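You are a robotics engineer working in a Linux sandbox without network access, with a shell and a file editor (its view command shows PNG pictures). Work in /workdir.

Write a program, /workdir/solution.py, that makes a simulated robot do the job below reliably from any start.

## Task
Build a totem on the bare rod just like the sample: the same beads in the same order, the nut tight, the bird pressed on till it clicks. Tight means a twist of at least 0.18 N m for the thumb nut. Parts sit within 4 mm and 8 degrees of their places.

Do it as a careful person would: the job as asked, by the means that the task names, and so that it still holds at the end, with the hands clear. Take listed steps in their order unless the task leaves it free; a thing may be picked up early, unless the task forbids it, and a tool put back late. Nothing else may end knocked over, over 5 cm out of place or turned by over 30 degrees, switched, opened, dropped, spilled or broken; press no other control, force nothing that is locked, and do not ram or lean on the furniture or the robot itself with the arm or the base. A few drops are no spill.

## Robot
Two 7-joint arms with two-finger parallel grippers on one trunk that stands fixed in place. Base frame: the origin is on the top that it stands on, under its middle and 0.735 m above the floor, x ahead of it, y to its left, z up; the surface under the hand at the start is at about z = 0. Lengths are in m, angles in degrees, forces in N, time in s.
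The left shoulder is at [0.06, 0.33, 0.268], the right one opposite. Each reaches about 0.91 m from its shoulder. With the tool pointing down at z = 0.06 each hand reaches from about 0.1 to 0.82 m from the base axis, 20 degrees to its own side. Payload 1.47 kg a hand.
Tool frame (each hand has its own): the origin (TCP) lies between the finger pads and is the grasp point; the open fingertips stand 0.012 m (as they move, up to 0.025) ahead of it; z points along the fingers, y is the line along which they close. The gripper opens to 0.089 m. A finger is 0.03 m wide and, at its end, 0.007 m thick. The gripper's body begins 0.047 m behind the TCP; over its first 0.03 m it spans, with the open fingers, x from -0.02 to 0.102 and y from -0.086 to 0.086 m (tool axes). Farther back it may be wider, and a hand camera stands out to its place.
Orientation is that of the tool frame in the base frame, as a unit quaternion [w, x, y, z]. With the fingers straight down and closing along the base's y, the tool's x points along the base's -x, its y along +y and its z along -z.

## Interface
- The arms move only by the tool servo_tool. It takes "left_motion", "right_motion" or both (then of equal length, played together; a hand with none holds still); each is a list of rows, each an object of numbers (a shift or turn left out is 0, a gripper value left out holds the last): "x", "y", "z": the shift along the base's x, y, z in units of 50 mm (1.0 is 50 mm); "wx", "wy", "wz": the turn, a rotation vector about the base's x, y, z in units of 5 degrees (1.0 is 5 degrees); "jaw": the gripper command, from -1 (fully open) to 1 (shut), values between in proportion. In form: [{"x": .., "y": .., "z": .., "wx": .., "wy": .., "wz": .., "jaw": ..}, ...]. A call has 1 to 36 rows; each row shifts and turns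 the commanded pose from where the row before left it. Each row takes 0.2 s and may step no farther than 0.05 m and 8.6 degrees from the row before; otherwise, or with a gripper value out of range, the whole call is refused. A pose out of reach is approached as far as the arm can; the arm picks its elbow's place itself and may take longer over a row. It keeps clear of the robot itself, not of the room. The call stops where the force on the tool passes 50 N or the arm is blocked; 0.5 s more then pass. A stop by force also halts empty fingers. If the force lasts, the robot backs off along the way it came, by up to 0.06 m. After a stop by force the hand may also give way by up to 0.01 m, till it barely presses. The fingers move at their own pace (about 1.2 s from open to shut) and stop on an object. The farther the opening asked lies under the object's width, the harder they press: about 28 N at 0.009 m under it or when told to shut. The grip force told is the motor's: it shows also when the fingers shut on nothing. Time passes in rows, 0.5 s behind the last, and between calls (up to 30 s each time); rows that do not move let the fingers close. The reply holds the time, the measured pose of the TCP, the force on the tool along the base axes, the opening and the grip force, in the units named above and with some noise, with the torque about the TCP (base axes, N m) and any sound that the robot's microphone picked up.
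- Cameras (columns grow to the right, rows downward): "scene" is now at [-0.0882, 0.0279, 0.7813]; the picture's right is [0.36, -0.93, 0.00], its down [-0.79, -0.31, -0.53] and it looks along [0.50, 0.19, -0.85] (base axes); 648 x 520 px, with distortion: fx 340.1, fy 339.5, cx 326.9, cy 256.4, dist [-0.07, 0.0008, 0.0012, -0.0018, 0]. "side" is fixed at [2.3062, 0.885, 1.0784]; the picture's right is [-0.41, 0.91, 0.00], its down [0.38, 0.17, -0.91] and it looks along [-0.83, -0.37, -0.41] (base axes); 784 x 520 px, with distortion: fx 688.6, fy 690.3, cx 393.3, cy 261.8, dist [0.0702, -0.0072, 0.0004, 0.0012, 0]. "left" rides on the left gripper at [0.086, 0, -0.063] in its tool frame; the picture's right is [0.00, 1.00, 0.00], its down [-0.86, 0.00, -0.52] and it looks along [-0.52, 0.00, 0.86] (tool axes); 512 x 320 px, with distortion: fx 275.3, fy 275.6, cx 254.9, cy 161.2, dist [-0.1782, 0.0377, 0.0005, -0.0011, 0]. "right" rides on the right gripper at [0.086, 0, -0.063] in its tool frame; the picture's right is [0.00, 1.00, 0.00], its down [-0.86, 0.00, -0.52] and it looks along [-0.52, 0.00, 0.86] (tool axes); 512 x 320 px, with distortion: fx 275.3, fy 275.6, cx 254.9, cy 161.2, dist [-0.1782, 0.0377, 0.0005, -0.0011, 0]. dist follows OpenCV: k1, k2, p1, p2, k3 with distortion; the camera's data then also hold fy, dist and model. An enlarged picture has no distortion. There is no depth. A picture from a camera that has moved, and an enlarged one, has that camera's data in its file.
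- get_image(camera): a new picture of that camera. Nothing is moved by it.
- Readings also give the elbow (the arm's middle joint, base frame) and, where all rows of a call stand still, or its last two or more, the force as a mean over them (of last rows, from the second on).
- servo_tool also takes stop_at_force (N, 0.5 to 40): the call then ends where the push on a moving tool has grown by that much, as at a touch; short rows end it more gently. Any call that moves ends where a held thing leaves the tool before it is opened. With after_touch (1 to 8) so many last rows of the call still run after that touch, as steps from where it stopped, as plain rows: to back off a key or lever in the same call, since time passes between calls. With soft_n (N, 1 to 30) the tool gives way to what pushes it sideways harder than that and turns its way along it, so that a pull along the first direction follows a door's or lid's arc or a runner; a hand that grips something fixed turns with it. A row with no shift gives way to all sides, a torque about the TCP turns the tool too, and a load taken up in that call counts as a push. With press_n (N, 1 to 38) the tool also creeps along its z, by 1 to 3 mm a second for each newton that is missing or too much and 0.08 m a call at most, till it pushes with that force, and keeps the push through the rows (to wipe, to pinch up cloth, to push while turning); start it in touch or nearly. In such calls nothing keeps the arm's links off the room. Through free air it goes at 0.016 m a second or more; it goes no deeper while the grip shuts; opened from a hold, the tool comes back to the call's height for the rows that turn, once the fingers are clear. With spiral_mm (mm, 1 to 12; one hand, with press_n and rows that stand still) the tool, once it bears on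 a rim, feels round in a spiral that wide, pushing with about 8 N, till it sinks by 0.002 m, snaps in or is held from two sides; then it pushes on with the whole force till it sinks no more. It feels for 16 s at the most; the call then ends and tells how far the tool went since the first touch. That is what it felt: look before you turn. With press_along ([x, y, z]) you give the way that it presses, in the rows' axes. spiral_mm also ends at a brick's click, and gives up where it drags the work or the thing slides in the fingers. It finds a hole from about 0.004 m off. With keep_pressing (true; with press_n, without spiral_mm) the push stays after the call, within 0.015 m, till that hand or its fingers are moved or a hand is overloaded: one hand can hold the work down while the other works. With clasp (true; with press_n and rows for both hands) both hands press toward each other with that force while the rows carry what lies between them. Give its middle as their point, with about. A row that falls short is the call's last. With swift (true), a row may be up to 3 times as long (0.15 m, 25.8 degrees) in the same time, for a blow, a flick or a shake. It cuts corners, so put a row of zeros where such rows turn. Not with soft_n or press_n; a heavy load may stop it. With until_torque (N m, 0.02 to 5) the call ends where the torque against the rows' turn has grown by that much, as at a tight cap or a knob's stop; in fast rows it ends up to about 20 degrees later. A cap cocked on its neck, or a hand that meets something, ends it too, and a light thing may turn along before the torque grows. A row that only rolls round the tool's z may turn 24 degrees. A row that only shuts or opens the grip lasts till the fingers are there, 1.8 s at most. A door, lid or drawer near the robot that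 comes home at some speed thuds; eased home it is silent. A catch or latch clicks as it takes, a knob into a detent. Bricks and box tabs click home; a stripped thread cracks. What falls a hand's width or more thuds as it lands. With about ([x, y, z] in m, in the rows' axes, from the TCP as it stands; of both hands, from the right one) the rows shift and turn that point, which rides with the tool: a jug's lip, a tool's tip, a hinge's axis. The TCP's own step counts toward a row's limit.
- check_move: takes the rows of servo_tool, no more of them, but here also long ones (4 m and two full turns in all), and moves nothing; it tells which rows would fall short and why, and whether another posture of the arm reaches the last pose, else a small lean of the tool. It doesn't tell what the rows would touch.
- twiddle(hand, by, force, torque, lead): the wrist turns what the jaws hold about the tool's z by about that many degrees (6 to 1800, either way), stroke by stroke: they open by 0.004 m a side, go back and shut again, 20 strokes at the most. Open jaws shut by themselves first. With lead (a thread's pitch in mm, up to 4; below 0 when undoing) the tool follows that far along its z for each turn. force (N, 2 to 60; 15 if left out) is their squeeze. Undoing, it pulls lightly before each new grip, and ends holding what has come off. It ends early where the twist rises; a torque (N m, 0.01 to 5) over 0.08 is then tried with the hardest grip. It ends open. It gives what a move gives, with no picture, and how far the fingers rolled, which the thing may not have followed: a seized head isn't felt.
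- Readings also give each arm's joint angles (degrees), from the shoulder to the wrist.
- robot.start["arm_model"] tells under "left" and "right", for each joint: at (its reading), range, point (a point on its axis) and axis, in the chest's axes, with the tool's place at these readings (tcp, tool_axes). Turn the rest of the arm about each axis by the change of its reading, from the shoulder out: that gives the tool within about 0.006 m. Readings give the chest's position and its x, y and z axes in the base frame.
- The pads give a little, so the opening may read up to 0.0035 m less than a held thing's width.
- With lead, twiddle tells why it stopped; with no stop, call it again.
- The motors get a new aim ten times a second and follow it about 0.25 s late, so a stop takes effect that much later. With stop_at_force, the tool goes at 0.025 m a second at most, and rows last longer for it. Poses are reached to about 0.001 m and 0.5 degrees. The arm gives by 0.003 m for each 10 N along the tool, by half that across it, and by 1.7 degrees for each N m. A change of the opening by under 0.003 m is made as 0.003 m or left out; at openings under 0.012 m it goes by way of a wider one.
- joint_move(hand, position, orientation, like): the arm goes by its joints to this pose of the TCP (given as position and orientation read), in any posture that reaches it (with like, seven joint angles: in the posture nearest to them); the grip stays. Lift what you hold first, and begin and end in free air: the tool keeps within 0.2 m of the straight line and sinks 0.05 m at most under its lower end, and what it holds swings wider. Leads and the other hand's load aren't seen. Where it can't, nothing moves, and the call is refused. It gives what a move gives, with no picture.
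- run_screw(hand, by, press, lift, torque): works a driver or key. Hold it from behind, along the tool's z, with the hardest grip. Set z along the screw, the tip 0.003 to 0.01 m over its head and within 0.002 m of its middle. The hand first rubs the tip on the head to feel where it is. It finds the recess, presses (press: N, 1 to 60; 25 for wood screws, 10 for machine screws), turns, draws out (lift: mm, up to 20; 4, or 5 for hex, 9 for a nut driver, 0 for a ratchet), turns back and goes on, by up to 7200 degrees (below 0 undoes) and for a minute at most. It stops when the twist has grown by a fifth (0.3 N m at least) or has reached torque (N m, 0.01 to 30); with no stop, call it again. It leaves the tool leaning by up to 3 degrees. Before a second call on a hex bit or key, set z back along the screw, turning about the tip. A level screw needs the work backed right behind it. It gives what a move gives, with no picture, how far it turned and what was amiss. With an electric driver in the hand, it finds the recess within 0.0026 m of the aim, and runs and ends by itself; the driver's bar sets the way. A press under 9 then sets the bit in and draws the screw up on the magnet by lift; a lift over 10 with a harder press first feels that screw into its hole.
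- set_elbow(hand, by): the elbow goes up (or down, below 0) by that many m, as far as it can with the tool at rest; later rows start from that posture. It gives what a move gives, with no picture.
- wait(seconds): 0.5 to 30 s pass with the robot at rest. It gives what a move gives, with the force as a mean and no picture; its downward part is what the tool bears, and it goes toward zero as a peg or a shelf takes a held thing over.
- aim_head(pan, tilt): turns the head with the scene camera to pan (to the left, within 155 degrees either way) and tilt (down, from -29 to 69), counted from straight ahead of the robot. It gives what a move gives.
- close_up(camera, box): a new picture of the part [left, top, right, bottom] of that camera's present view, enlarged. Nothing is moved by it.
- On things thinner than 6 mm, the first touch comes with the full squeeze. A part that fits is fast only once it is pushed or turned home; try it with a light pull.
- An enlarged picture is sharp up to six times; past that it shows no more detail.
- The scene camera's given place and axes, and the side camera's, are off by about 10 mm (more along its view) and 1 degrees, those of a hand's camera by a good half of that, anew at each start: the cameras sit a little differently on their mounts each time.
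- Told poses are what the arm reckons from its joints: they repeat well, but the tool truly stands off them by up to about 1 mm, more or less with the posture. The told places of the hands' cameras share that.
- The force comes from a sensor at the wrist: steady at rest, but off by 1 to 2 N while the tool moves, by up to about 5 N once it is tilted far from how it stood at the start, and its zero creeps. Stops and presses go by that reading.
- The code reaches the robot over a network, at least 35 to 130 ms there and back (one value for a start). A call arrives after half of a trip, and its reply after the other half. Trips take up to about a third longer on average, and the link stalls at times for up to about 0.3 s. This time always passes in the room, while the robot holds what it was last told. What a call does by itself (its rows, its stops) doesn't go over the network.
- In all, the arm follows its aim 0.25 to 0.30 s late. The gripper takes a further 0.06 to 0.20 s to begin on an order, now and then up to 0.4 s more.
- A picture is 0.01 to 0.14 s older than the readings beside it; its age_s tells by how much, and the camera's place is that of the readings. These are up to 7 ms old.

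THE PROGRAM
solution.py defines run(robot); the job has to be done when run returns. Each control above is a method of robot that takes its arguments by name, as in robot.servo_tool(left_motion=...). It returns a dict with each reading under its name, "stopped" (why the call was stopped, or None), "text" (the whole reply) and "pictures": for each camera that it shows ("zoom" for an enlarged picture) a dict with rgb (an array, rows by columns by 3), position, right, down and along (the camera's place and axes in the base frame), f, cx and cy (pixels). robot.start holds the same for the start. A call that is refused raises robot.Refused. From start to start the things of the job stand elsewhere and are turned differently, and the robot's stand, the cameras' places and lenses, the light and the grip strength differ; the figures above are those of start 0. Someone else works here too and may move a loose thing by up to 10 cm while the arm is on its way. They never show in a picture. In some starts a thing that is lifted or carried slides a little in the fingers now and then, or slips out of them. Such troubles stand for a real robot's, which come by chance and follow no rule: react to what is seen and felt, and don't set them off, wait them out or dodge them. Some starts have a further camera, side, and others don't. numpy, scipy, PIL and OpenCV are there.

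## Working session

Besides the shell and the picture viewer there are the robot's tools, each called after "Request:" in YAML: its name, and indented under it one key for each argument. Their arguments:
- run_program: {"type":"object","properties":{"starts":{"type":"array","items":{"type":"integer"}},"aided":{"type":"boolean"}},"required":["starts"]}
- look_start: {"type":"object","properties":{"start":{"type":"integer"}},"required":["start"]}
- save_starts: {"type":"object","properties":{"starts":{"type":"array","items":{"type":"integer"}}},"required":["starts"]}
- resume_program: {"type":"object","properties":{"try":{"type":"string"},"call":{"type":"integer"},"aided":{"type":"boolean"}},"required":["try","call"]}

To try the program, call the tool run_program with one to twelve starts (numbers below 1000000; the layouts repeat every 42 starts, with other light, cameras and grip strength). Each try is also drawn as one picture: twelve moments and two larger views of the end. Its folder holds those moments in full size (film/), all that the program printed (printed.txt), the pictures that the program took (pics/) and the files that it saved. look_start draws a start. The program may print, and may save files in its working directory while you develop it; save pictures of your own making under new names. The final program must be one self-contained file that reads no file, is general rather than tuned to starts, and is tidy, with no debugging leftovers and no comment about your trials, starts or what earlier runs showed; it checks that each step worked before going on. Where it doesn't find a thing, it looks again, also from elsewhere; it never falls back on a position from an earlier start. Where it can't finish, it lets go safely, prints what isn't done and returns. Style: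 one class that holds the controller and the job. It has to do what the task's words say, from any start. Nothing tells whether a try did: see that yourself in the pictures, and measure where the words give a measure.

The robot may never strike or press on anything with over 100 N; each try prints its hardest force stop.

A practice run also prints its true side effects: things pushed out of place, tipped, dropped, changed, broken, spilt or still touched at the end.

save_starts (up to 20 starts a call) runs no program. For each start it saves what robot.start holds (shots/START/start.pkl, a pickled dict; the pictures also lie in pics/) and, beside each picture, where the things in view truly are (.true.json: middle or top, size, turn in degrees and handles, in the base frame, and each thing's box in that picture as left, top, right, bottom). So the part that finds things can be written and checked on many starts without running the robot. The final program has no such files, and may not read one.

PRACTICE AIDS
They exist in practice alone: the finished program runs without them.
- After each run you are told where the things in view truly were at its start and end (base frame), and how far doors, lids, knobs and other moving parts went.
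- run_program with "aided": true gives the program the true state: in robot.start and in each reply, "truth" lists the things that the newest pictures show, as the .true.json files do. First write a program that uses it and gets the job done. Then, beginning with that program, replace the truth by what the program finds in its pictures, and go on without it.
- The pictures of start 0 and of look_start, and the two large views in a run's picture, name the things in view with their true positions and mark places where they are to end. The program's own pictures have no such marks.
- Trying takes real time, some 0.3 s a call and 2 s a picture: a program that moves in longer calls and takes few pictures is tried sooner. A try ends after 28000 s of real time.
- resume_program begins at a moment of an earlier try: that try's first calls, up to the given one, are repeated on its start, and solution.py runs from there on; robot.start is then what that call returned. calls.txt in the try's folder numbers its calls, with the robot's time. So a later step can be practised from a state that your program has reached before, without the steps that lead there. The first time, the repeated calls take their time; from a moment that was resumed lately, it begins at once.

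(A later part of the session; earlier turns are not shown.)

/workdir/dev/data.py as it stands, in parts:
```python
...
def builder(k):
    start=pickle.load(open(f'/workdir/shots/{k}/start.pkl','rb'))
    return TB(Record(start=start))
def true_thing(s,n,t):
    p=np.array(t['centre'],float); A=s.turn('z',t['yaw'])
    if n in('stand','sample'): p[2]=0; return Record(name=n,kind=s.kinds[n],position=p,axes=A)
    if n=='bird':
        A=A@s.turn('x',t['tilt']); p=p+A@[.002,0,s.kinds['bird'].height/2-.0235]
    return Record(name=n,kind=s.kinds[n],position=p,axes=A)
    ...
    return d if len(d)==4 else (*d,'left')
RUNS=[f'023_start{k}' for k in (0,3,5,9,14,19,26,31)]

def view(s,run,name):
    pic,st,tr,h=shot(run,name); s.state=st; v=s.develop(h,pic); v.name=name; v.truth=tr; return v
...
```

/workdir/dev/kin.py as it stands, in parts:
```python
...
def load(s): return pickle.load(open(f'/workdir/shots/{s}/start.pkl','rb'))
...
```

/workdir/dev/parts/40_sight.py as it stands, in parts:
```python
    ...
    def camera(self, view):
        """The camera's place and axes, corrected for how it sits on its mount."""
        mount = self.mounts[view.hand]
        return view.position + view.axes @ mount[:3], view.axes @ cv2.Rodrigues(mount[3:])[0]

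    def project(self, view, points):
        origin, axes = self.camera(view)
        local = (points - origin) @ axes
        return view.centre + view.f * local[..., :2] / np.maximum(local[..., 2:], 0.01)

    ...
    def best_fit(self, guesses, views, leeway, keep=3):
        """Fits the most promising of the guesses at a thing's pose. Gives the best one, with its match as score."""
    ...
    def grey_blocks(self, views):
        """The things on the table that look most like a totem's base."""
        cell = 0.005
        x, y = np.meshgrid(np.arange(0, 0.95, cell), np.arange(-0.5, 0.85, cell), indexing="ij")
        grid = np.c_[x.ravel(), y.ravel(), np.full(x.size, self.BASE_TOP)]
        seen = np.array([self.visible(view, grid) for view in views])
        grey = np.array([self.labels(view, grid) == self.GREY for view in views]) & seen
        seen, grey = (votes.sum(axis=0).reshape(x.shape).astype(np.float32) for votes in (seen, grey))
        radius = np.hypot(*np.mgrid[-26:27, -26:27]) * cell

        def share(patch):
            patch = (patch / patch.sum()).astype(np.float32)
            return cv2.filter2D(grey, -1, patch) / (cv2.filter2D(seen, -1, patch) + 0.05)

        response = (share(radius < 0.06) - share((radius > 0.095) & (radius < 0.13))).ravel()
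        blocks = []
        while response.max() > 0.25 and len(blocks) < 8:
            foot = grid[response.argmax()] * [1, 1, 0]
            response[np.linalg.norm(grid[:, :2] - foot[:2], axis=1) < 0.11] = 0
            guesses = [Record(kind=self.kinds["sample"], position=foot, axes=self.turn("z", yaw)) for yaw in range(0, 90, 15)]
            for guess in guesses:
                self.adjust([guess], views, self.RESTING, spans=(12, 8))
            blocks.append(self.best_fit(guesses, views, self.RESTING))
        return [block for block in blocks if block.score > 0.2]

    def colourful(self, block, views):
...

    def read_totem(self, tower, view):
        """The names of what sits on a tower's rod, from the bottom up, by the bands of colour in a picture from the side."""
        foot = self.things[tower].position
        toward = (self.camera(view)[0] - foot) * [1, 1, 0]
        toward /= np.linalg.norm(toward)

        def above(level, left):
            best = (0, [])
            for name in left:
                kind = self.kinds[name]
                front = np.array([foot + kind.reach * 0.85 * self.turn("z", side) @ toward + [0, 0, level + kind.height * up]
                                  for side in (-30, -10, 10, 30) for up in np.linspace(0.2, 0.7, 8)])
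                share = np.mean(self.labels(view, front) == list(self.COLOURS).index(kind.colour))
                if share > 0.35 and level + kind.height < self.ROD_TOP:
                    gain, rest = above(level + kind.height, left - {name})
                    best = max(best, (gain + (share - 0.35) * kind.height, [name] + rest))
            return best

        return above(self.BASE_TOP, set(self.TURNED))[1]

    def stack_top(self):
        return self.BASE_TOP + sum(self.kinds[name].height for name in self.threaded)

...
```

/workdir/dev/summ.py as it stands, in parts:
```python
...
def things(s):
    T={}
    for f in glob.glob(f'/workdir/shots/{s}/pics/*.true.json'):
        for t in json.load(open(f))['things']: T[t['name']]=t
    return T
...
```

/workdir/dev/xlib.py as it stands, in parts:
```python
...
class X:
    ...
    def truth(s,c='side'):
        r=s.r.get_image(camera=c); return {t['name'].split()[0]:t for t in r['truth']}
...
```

View /tmp/m.png

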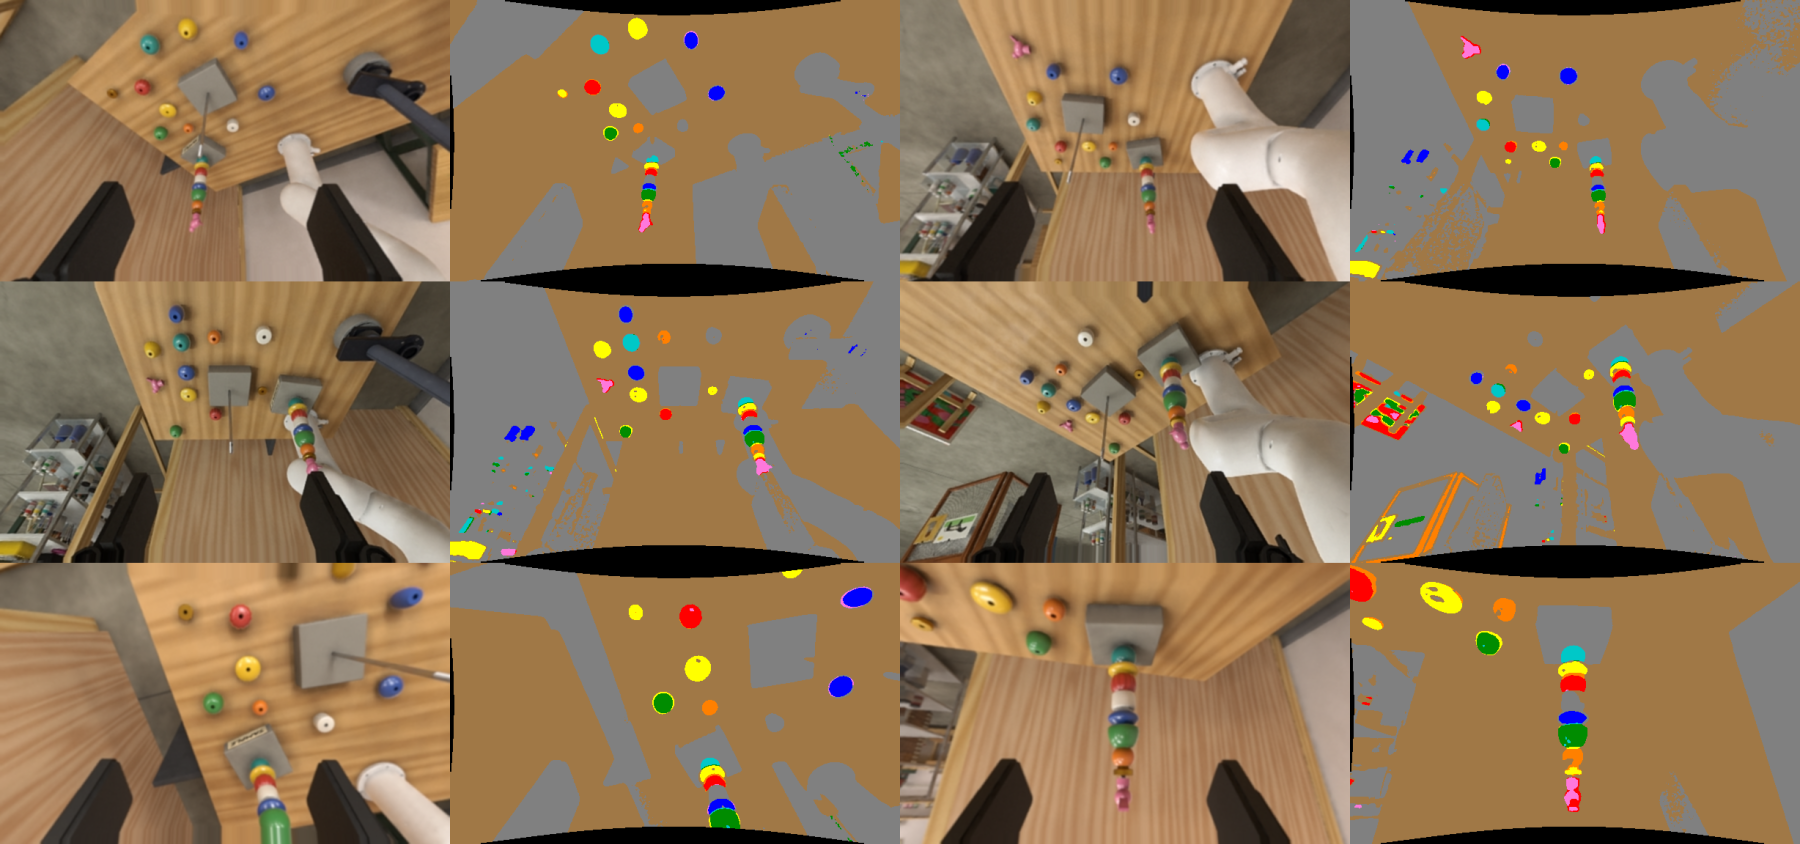

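```bash
cd /workdir/dev && python3 - <<'E'
s=open('parts/40_sight.py').read()
a=s.index("    def read_totem("); b=s.index("    def stack_top(")
s=s[:a]+'''    def read_totem(self, tower, view):
        """The names of the beads on a tower's rod, from the bottom up: the stack that best explains a side view."""
        foot, origin = self.things[tower].position, self.camera(view)[0]

        def agreement(stack):
            painted = np.full(view.label.shape, -2, np.int8)
            for kind, middle in sorted(stack, key=lambda bead: -np.linalg.norm(bead[1] - origin)):
                hull = cv2.convexHull(np.round(16 * self.project(view, middle + kind.cloud)).astype(np.int32))
                cv2.fillConvexPoly(painted, hull, list(self.COLOURS).index(kind.colour), shift=4)
            return np.count_nonzero(painted == view.label) - 0.4 * np.count_nonzero(painted >= 0)

        def grown(stack, level, score):
            best = score, [kind.name for kind, _ in stack]
            for kind in [self.kinds[name] for name in self.TURNED if name not in best[1] + ["nut"]]:
                taller = stack + [(kind, foot + (level + kind.height / 2) * self.UP)]
                if level + kind.height < self.ROD_TOP and (gain := agreement(taller)) > score:
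                    best = max(best, grown(taller, level + kind.height, gain))
            return best

        return grown([], self.BASE_TOP, 0)[1]

'''+s[b:]
s=s.replace('''            foot = grid[response.argmax()] * [1, 1, 0]
''','''            foot, greyness = grid[response.argmax()] * [1, 1, 0], response.max()
''').replace('''            blocks.append(self.best_fit(guesses, views, self.RESTING))
''','''            blocks.append(self.best_fit(guesses, views, self.RESTING))
            blocks[-1].greyness = greyness
''')
open('parts/40_sight.py','w').write(s)
E
cat > rd.py <<'E'
from data import *
import time
M=pickle.load(open('/tmp/mounts.pkl','rb')); good='ball saucer melon drum diamond bell berry'.split()
for run in RUNS:
    k=int(run.split('start')[1]); s=builder(k); V=[view(s,run,n) for n in('R1','R2')]; print(k,[(round(b.score,2),round(float(b.greyness),2)) for b in s.grey_blocks(V)]); s.mounts=M[k]; view(s,run,'L1'); v=view(s,run,'sample'); out=[]
    for v in (v,*V):
      t0=time.time()
      for i in range(5):
        S=s.things['sample']=true_thing(s,'sample',v.truth['sample']); S.position+=np.random.randn(3)*[.003,.003,.002]
        r=s.read_totem('sample',v); out.append(1 if r==good else ' '.join(x[:3] for x in r))
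      out.append('%.1fs'%((time.time()-t0)/5))
    print('   ',out)
E
python3 rd.py | sed 's/np.float64//g'
```

```text
0 [((0.74), 0.97), ((0.46), 0.67), ((0.25), 0.51), ((0.3), 0.4), ((0.28), 0.4), ((0.25), 0.38)]
    [1, 1, 1, 1, 1, '0.0s', 'dru', '', 'dru', '', '', '0.0s', 'dru', 'dru', 'dru', 'dru', 'dru', '0.0s']
3 [((0.61), 0.97), ((0.67), 0.8), ((0.24), 0.77), ((0.3), 0.46), ((0.23), 0.43), ((0.22), 0.41), ((0.3), 0.41)]
    [1, 1, 1, 1, 1, '0.0s', 1, 1, 1, 1, 1, '0.0s', 1, 1, 1, 1, 1, '0.0s']
5 [((0.7), 0.97), ((0.68), 0.82), ((0.29), 0.81), ((0.32), 0.46), ((0.22), 0.42), ((0.28), 0.42)]
    [1, 1, 1, 1, 1, '0.0s', 1, 1, 1, 1, 1, '0.0s', 1, 1, 1, 1, 1, '0.0s']
9 [((0.66), 0.96), ((0.71), 0.81), ((0.26), 0.77), ((0.25), 0.44), ((0.26), 0.41)]
    [1, 1, 1, 1, 1, '0.0s', 1, 1, 1, 'bal con mel dru dia bel ber', 1, '0.0s', 1, 1, 1, 1, 1, '0.0s']
14 [((0.65), 0.96), ((0.6), 0.85), ((0.27), 0.71), ((0.29), 0.6), ((0.2), 0.44), ((0.23), 0.41), ((0.32), 0.39)]
    [1, 'bal con mel dru dia bel ber', 1, 1, 'bal con mel dru dia bel ber', '0.0s', 1, 1, 'bal con mel dru dia bel ber', 1, 1, '0.0s', 'dru', 'dru', 'dru', 'dru', 'dru', '0.0s']
19 [((0.59), 0.95), ((0.65), 0.83), ((0.32), 0.81), ((0.35), 0.43), ((0.25), 0.43), ((0.22), 0.42), ((0.25), 0.41)]
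    [1, 1, 1, 1, 1, '0.0s', 1, 1, 1, 1, 1, '0.0s', 1, 1, 'bal con mel dru dia bel ber', '', 1, '0.0s']
26 [((0.5), 0.96), ((0.57), 0.81), ((0.21), 0.77), ((0.32), 0.46), ((0.22), 0.43), ((0.24), 0.42)]
    [1, 1, 1, 1, 1, '0.0s', 'bal con mel dru dia bel ber', 1, 1, 1, 1, '0.0s', 'bal sau mel dru', 1, 1, 1, 1, '0.0s']
31 [((0.52), 0.96), ((0.23), 0.82), ((0.5), 0.77), ((0.22), 0.56), ((0.32), 0.46), ((0.22), 0.4)]
    ['bal con mel dru dia bel ber', 'bal con mel dru dia bel ber', 1, 1, 'bal con mel dru dia bel ber', '0.0s', 1, 1, 1, 1, 'bal con mel dru dia bel ber', '0.0s', 1, 1, 1, 1, 1, '0.0s']
```

```bash
cd /workdir/dev && cat > rd2.py <<'E'
from data import *
PAL=np.array([(160,120,70),(128,128,128),(0,200,200),(0,140,0),(0,0,255),(255,120,220),(255,0,0),(255,128,0),(255,255,0),(0,0,0)],np.uint8)
M=pickle.load(open('/tmp/mounts.pkl','rb')); ims=[]
for k in (31,14):
    s=builder(k); s.mounts=M[k]; run=f'023_start{k}'; view(s,run,'R1'); view(s,run,'L1'); v=view(s,run,'sample'); S=s.things['sample']=true_thing(s,'sample',v.truth['sample'])
    u=s.project(v,S.position+[0,0,.16]).astype(int); L=[v.rgb.clip(0,255).astype(np.uint8),PAL[v.label]]
    for second in('saucer','cone'):
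        level=.045; st=[]; sc=[]
        for n in f'ball {second} melon drum diamond bell berry'.split():
            K=s.kinds[n]; st.append((K,S.position+[0,0,level+K.height/2])); level+=K.height; painted=np.full(v.label.shape,-1,np.int8)
            for kind,m in sorted(st,key=lambda b:-np.linalg.norm(b[1]-v.position)):
                cv2.fillConvexPoly(painted,cv2.convexHull(np.round(16*s.project(v,m+kind.cloud)).astype(np.int32)),list(s.COLOURS).index(kind.colour),shift=4)
            sc.append(int(((painted==v.label)&(painted>=0)).sum()-.4*(painted>=0).sum()))
        L.append(PAL[painted]); print(k,second,sc)
    ims+=[cv2.resize(a[u[1]-100:u[1]+100,u[0]-27:u[0]+27],None,fx=4,fy=4,interpolation=0) for a in L]
cv2.imwrite('/tmp/m.png',np.hstack(ims)[:,:,::-1])
E
python3 rd2.py
```

```text
31 saucer [240, 510, 757, 1186, 1317, 1838, 1937]
31 cone [240, 439, 573, 863, 905, 1157, 1179]
14 saucer [245, 528, 824, 1333, 1449, 2055, 2200]
14 cone [245, 457, 570, 882, 888, 1133, 1132]
```

View /tmp/m.png

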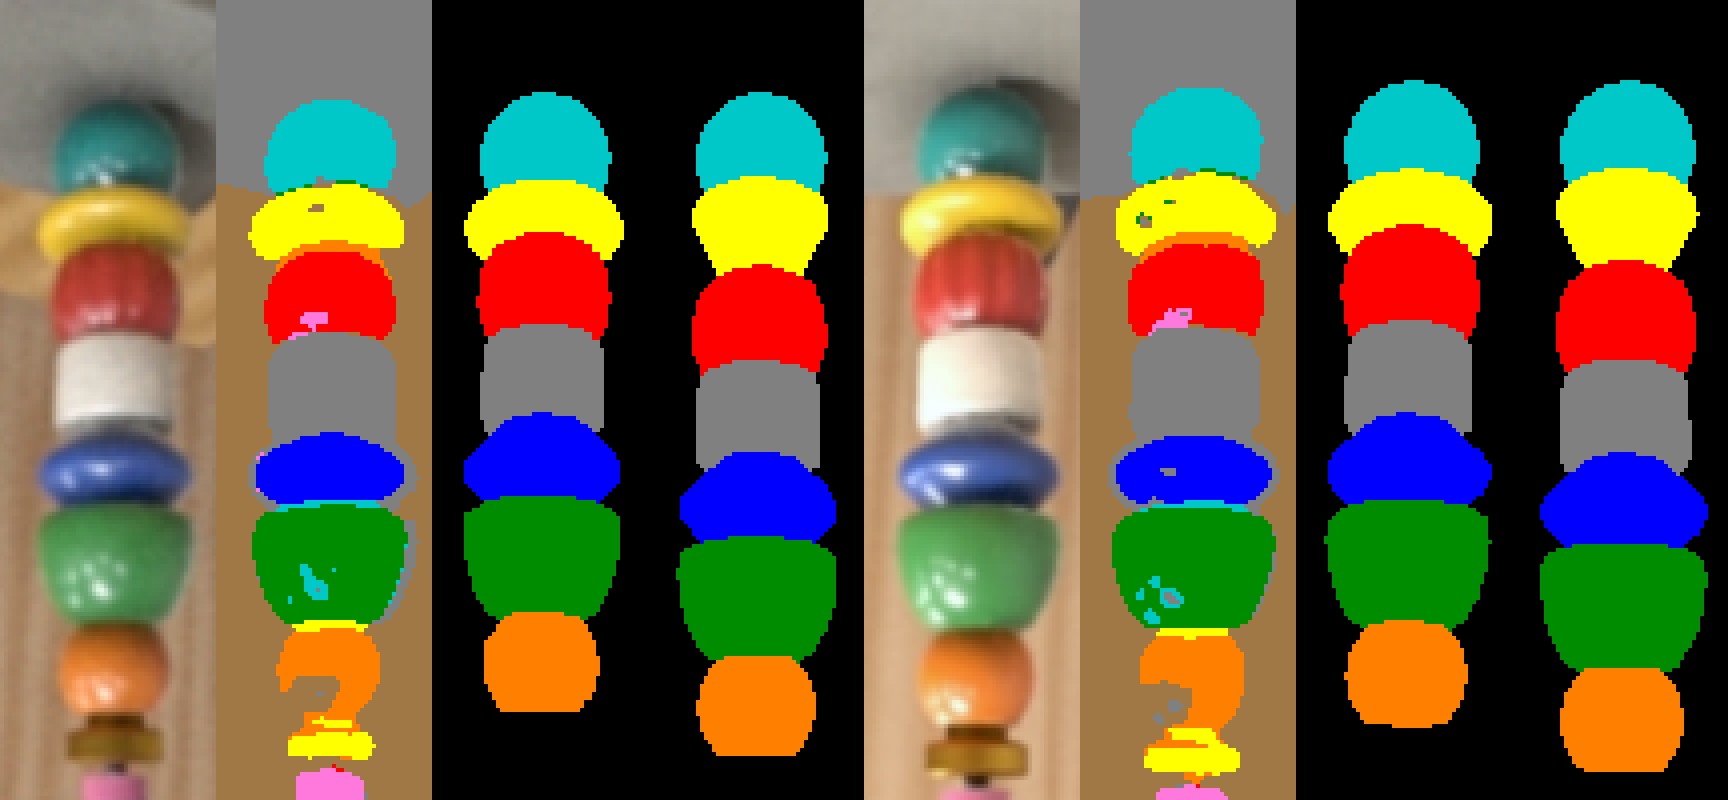

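```bash
cd /workdir/dev; ls -la . parts; cat mk.sh; cat parts/10_head.py parts/15_kinds.py parts/20_link.py
```

```text
.:
total 116
drwxr-xr-x 4 agent agent 4096 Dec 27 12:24 .
drwxr-xr-x 7 agent agent 4096 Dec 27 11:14 ..
-rw-r--r-- 1 agent agent 3174 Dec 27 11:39 aid.py
-rw-r--r-- 1 agent agent 2882 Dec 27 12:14 cal.py
-rw-r--r-- 1 agent agent 2697 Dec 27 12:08 cal2.py
-rw-r--r-- 1 agent agent 2030 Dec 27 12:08 cal3.py
-rw-r--r-- 1 agent agent 1929 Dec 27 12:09 cal4.py
-rw-r--r-- 1 agent agent 1794 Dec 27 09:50 carve.py
-rw-r--r-- 1 agent agent 2703 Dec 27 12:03 col.py
-rw-r--r-- 1 agent agent 1742 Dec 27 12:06 data.py
-rw-r--r-- 1 agent agent 2298 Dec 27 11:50 e.py
-rw-r--r-- 1 agent agent 1388 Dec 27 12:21 idt.py
-rw-r--r-- 1 agent agent 1362 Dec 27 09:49 kin.py
-rw-r--r-- 1 agent agent  597 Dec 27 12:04 lab.py
-rw-r--r-- 1 agent agent 1456 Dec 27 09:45 lay.py
-rwxr-xr-x 1 agent agent   71 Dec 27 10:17 mk.sh
-rw-r--r-- 1 agent agent  771 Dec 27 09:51 mont.py
-rw-r--r-- 1 agent agent 1461 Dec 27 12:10 mounts.pkl
-rw-r--r-- 1 agent agent 1988 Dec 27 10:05 ovl.py
drwxr-xr-x 2 agent agent 4096 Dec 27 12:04 parts
-rw-r--r-- 1 agent agent  732 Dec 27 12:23 rd.py
-rw-r--r-- 1 agent agent 1324 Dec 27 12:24 rd2.py
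-rw-r--r-- 1 agent agent 2736 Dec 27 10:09 reach.py
drwxr-xr-x 2 agent agent 4096 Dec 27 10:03 shape
-rw-r--r-- 1 agent agent 2468 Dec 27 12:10 shp.py
-rw-r--r-- 1 agent agent 1783 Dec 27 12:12 shp2.py
-rw-r--r-- 1 agent agent  611 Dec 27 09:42 summ.py
-rw-r--r-- 1 agent agent 4609 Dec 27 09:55 xlib.py

parts:
total 64
drwxr-xr-x 2 agent agent  4096 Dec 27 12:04 .
drwxr-xr-x 4 agent agent  4096 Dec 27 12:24 ..
-rw-r--r-- 1 agent agent  2239 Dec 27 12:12 10_head.py
-rw-r--r-- 1 agent agent  1751 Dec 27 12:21 15_kinds.py
-rw-r--r-- 1 agent agent  3008 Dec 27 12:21 20_link.py
-rw-r--r-- 1 agent agent 16179 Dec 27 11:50 30_kin.py
-rw-r--r-- 1 agent agent  2644 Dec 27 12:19 35_shapes.py
-rw-r--r-- 1 agent agent 20960 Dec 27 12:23 40_sight.py
#!/bin/bash
cd /workdir/dev; cat parts/[0-8]*.py "$@" > ../solution.py
"""Builds a bead totem like the sample: reads the sample, threads the beads, screws the nut tight, clicks the bird on."""
from types import SimpleNamespace as Record

import cv2
import numpy as np
from scipy.optimize import least_squares
from scipy.spatial.transform import Rotation


class TotemBuilder:
    """Controller and job. Lengths are in metres, joint angles in radians, directions of the tool in degrees."""

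    HANDS = ("left", "right")
    UP = np.array([0.0, 0.0, 1.0])
    FULL_OPENING = 0.0888
    JOINT_EFFORT = np.array([1, 1, 1, 1, 0.7, 0.7, 0.3])
    CAMERA_PLACE, CAMERA_PITCH = np.array([0.086, 0.0, -0.063]), 31.2

    # The right arm's links with all joints at zero, from its shoulder: link, both ends, radius. The left one mirrors it.
    LINKS = (
        (0, (0, 0, -0.22), (0, 0, 0), 0.056), (0, (0, 0, 0), (0, 0.03, 0), 0.054),
        (1, (0, 0.074, 0), (0, 0.074, 0.125), 0.052), (1, (0, 0.07, 0.125), (0, 0, 0.13), 0.054),
        (1, (0, 0, 0.07), (0, 0, 0.21), 0.05),
        (2, (0, 0, 0.21), (0.0525, 0, 0.293), 0.054), (2, (0.0525, -0.04, 0.293), (0.0525, 0.005, 0.293), 0.054),
        (3, (0.0525, -0.078, 0.293), (-0.025, -0.07, 0.365), 0.052), (3, (-0.025, -0.06, 0.365), (-0.025, 0, 0.375), 0.05),
        (3, (-0.025, 0, 0.375), (-0.025, 0, 0.5), 0.047),
        (4, (-0.025, 0, 0.5), (-0.025, -0.05, 0.58), 0.04), (4, (-0.025, -0.05, 0.58), (-0.025, -0.05, 0.636), 0.042),
        (5, (-0.025, -0.02, 0.636), (-0.025, 0.02, 0.636), 0.045), (5, (-0.025, 0.02, 0.636), (-0.101, 0, 0.636), 0.046),
        (5, (-0.101, 0, 0.625), (-0.101, 0, 0.71), 0.044),
    )
    # Balls (x, y, z, radius) in the tool frame that cover the gripper's body and its camera.
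    PALM = (
        (0, 0.03, -0.075, 0.03), (0, -0.03, -0.075, 0.03), (0, 0, -0.075, 0.03), (0, 0.02, -0.11, 0.036),
        (0, -0.02, -0.11, 0.036), (0, 0, -0.15, 0.046), (-0.042, 0, -0.1, 0.027), (0.088, 0, -0.078, 0.022),
        (0.058, 0, -0.108, 0.014),
    )
    # The head's mast: foot, top and radius.
    MAST = (((0, 0, 0), (0.02, 0, 0.1), 0.06), ((0.04, 0, 0.1), (-0.09, 0.02, 0.62), 0.04),
            ((-0.09, 0.02, 0.62), (-0.09, 0.02, 0.8), 0.06))

    BASE_SIDE, BASE_TOP, ROD_TOP, TOTEM_TOP = 0.128, 0.045, 0.288, 0.328

    # Turned things: colour and outline as (radius, height) in mm from the foot up.
    TURNED = {
        "ball": ("teal", ((11.9, 0), (16.1, 3), (19.2, 7), (21.6, 11.5), (22.8, 16), (23.2, 20))),
        "saucer": ("yellow", ((13, 0), (19.5, 1.6), (25.5, 4), (27.7, 7.5), (27.8, 9))),
        "melon": ("red", ((14.1, 0), (19.5, 4), (21.9, 10), (22.6, 18))),
        "drum": ("grey", ((16.8, 0), (19.2, 0.8), (20.2, 3), (20.3, 15))),
        "diamond": ("blue", ((13.3, 0), (23.2, 10), (25.3, 13), (25.4, 15))),
        "berry": ("orange", ((11.8, 0), (14.2, 3), (16.8, 7.5), (17.7, 13.5))),
        "barrel": ("blue", ((12.9, 0), (17.4, 12), (18.2, 23))),
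        "bell": ("green", ((23, 0), (24.6, 1.5), (25, 7), (23.7, 16), (21.2, 24), (17, 31), (12.3, 34))),
        "cone": ("yellow", ((20, 0), (23.4, 2), (23.8, 6), (11.4, 31))),
        "nut": ("yellow", ((8.6, 0), (8.6, 4.2), (13.3, 4.2), (14.9, 5.5), (15, 12.8), (13.9, 14))),
    }
    ONE_WAY_UP = ("bell", "cone", "nut", "bird")
    # Each colour is a stretch in the plane of log(red / green) and log(blue / green).
    COLOURS = {
        "wood": ((0.18, -0.3), (0.33, -0.55)), "grey": ((0, 0), (0.06, -0.12)), "teal": ((-0.25, -0.1), (-1.3, -0.1)),
        "green": ((-0.25, -0.4), (-0.8, -0.75)), "blue": ((-0.1, 0.25), (-0.7, 0.8)), "pink": ((0.3, 0.12), (0.7, 0.25)),
        "red": ((0.6, -0.12), (1.4, -0.35)), "orange": ((0.52, -0.62), (0.8, -1.3)), "yellow": ((0.12, -0.65), (0.35, -1.7)),
    }
    WOOD, GREY = 0, 1
    WOOD_TINT = np.exp([0.215, 0, -0.36])
    GOOD_MATCH = 0.45
    # How far a fit may move a thing: along x, y, z and about x, y, z.
    RESTING = np.array([0.02, 0.02, 0.0001, 0.001, 0.001, 0.3])
    LEANING = np.array([0.02, 0.02, 0.002, 0.3, 0.3, 0.3])

    def __init__(self, robot):
        self.robot = robot
        self.state = robot.start
        self.arms = {hand: self.load_arm(hand) for hand in self.HANDS}
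        self.dice = np.random.default_rng(0)
        self.kinds = self.catalogue()
        self.mounts = {hand: np.zeros(6) for hand in self.HANDS}
        self.balance = {}
        self.things = {}
        self.held = dict.fromkeys(self.HANDS)
        self.threaded = []
        self.crowned = False

    # ------------------------------------------------------------------ readings and moves

    def pose(self, hand):
        w, x, y, z = self.state[hand + "_orientation"]
        return np.array(self.state[hand + "_position"]), Rotation.from_quat([x, y, z, w]).as_matrix()

    def joints(self, hand):
        return np.radians(self.state[hand + "_joint angles"])

    def opening(self, hand):
        return self.state[hand + "_opening"]

    def force(self, hand):
        return np.array(self.state[hand + "_wrist_force"])

    def command(self, control, **arguments):
        """Runs one of the robot's controls and keeps its readings."""
        self.state = getattr(self.robot, control)(**arguments)
        return self.state

    def servo(self, hand, rows, **options):
        return self.command("servo_tool", **{hand + "_motion": rows}, **options)

    def shift(self, hand, by, spin=(0, 0, 0), step=0.03, **options):
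        """Moves the tool straight by a shift and a rotation vector. False if the move was stopped."""
        by, spin = np.asarray(by, float), np.degrees(spin)
        count = int(max(np.linalg.norm(by) / step, np.linalg.norm(spin) / 8)) + 1
        row = dict(zip(("x", "y", "z", "wx", "wy", "wz"), map(float, np.r_[by / 0.05, spin / 5] / count)))
        return not any(self.servo(hand, [row] * min(36, count - done), **options)["stopped"]
                       for done in range(0, count, 36))

    def move(self, hand, p, R=None, **options):
        """Moves the tool straight to a pose. False if the move was stopped."""
        at, axes = self.pose(hand)
        return self.shift(hand, p - at, self.spin(axes, axes if R is None else R), **options)

    def grip(self, hand, opening):
        self.servo(hand, [{"jaw": float(np.clip(1 - 2 * opening / self.FULL_OPENING, -1, 1))}])

    def travel(self, hand, way):
        """Passes through the postures, in legs short enough that the joints move evenly."""
        for goal in way:
            start = self.joints(hand)
            legs = int((np.abs(goal - start) / [0.6, 0.6, 0.6, 0.6, 0.8, 0.8, 2.0]).max()) + 1
            q = np.linspace(start, goal, legs + 1)[1:]
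            for posture, p, R in zip(q, *self.forward(hand, q)[:2]):
                reply = self.command("joint_move", hand=hand, position=p.tolist(), like=np.degrees(posture).tolist(),
                                     orientation=np.roll(Rotation.from_matrix(R).as_quat(), 1).tolist())
                if reply["stopped"]:
                    return False
        return True
```

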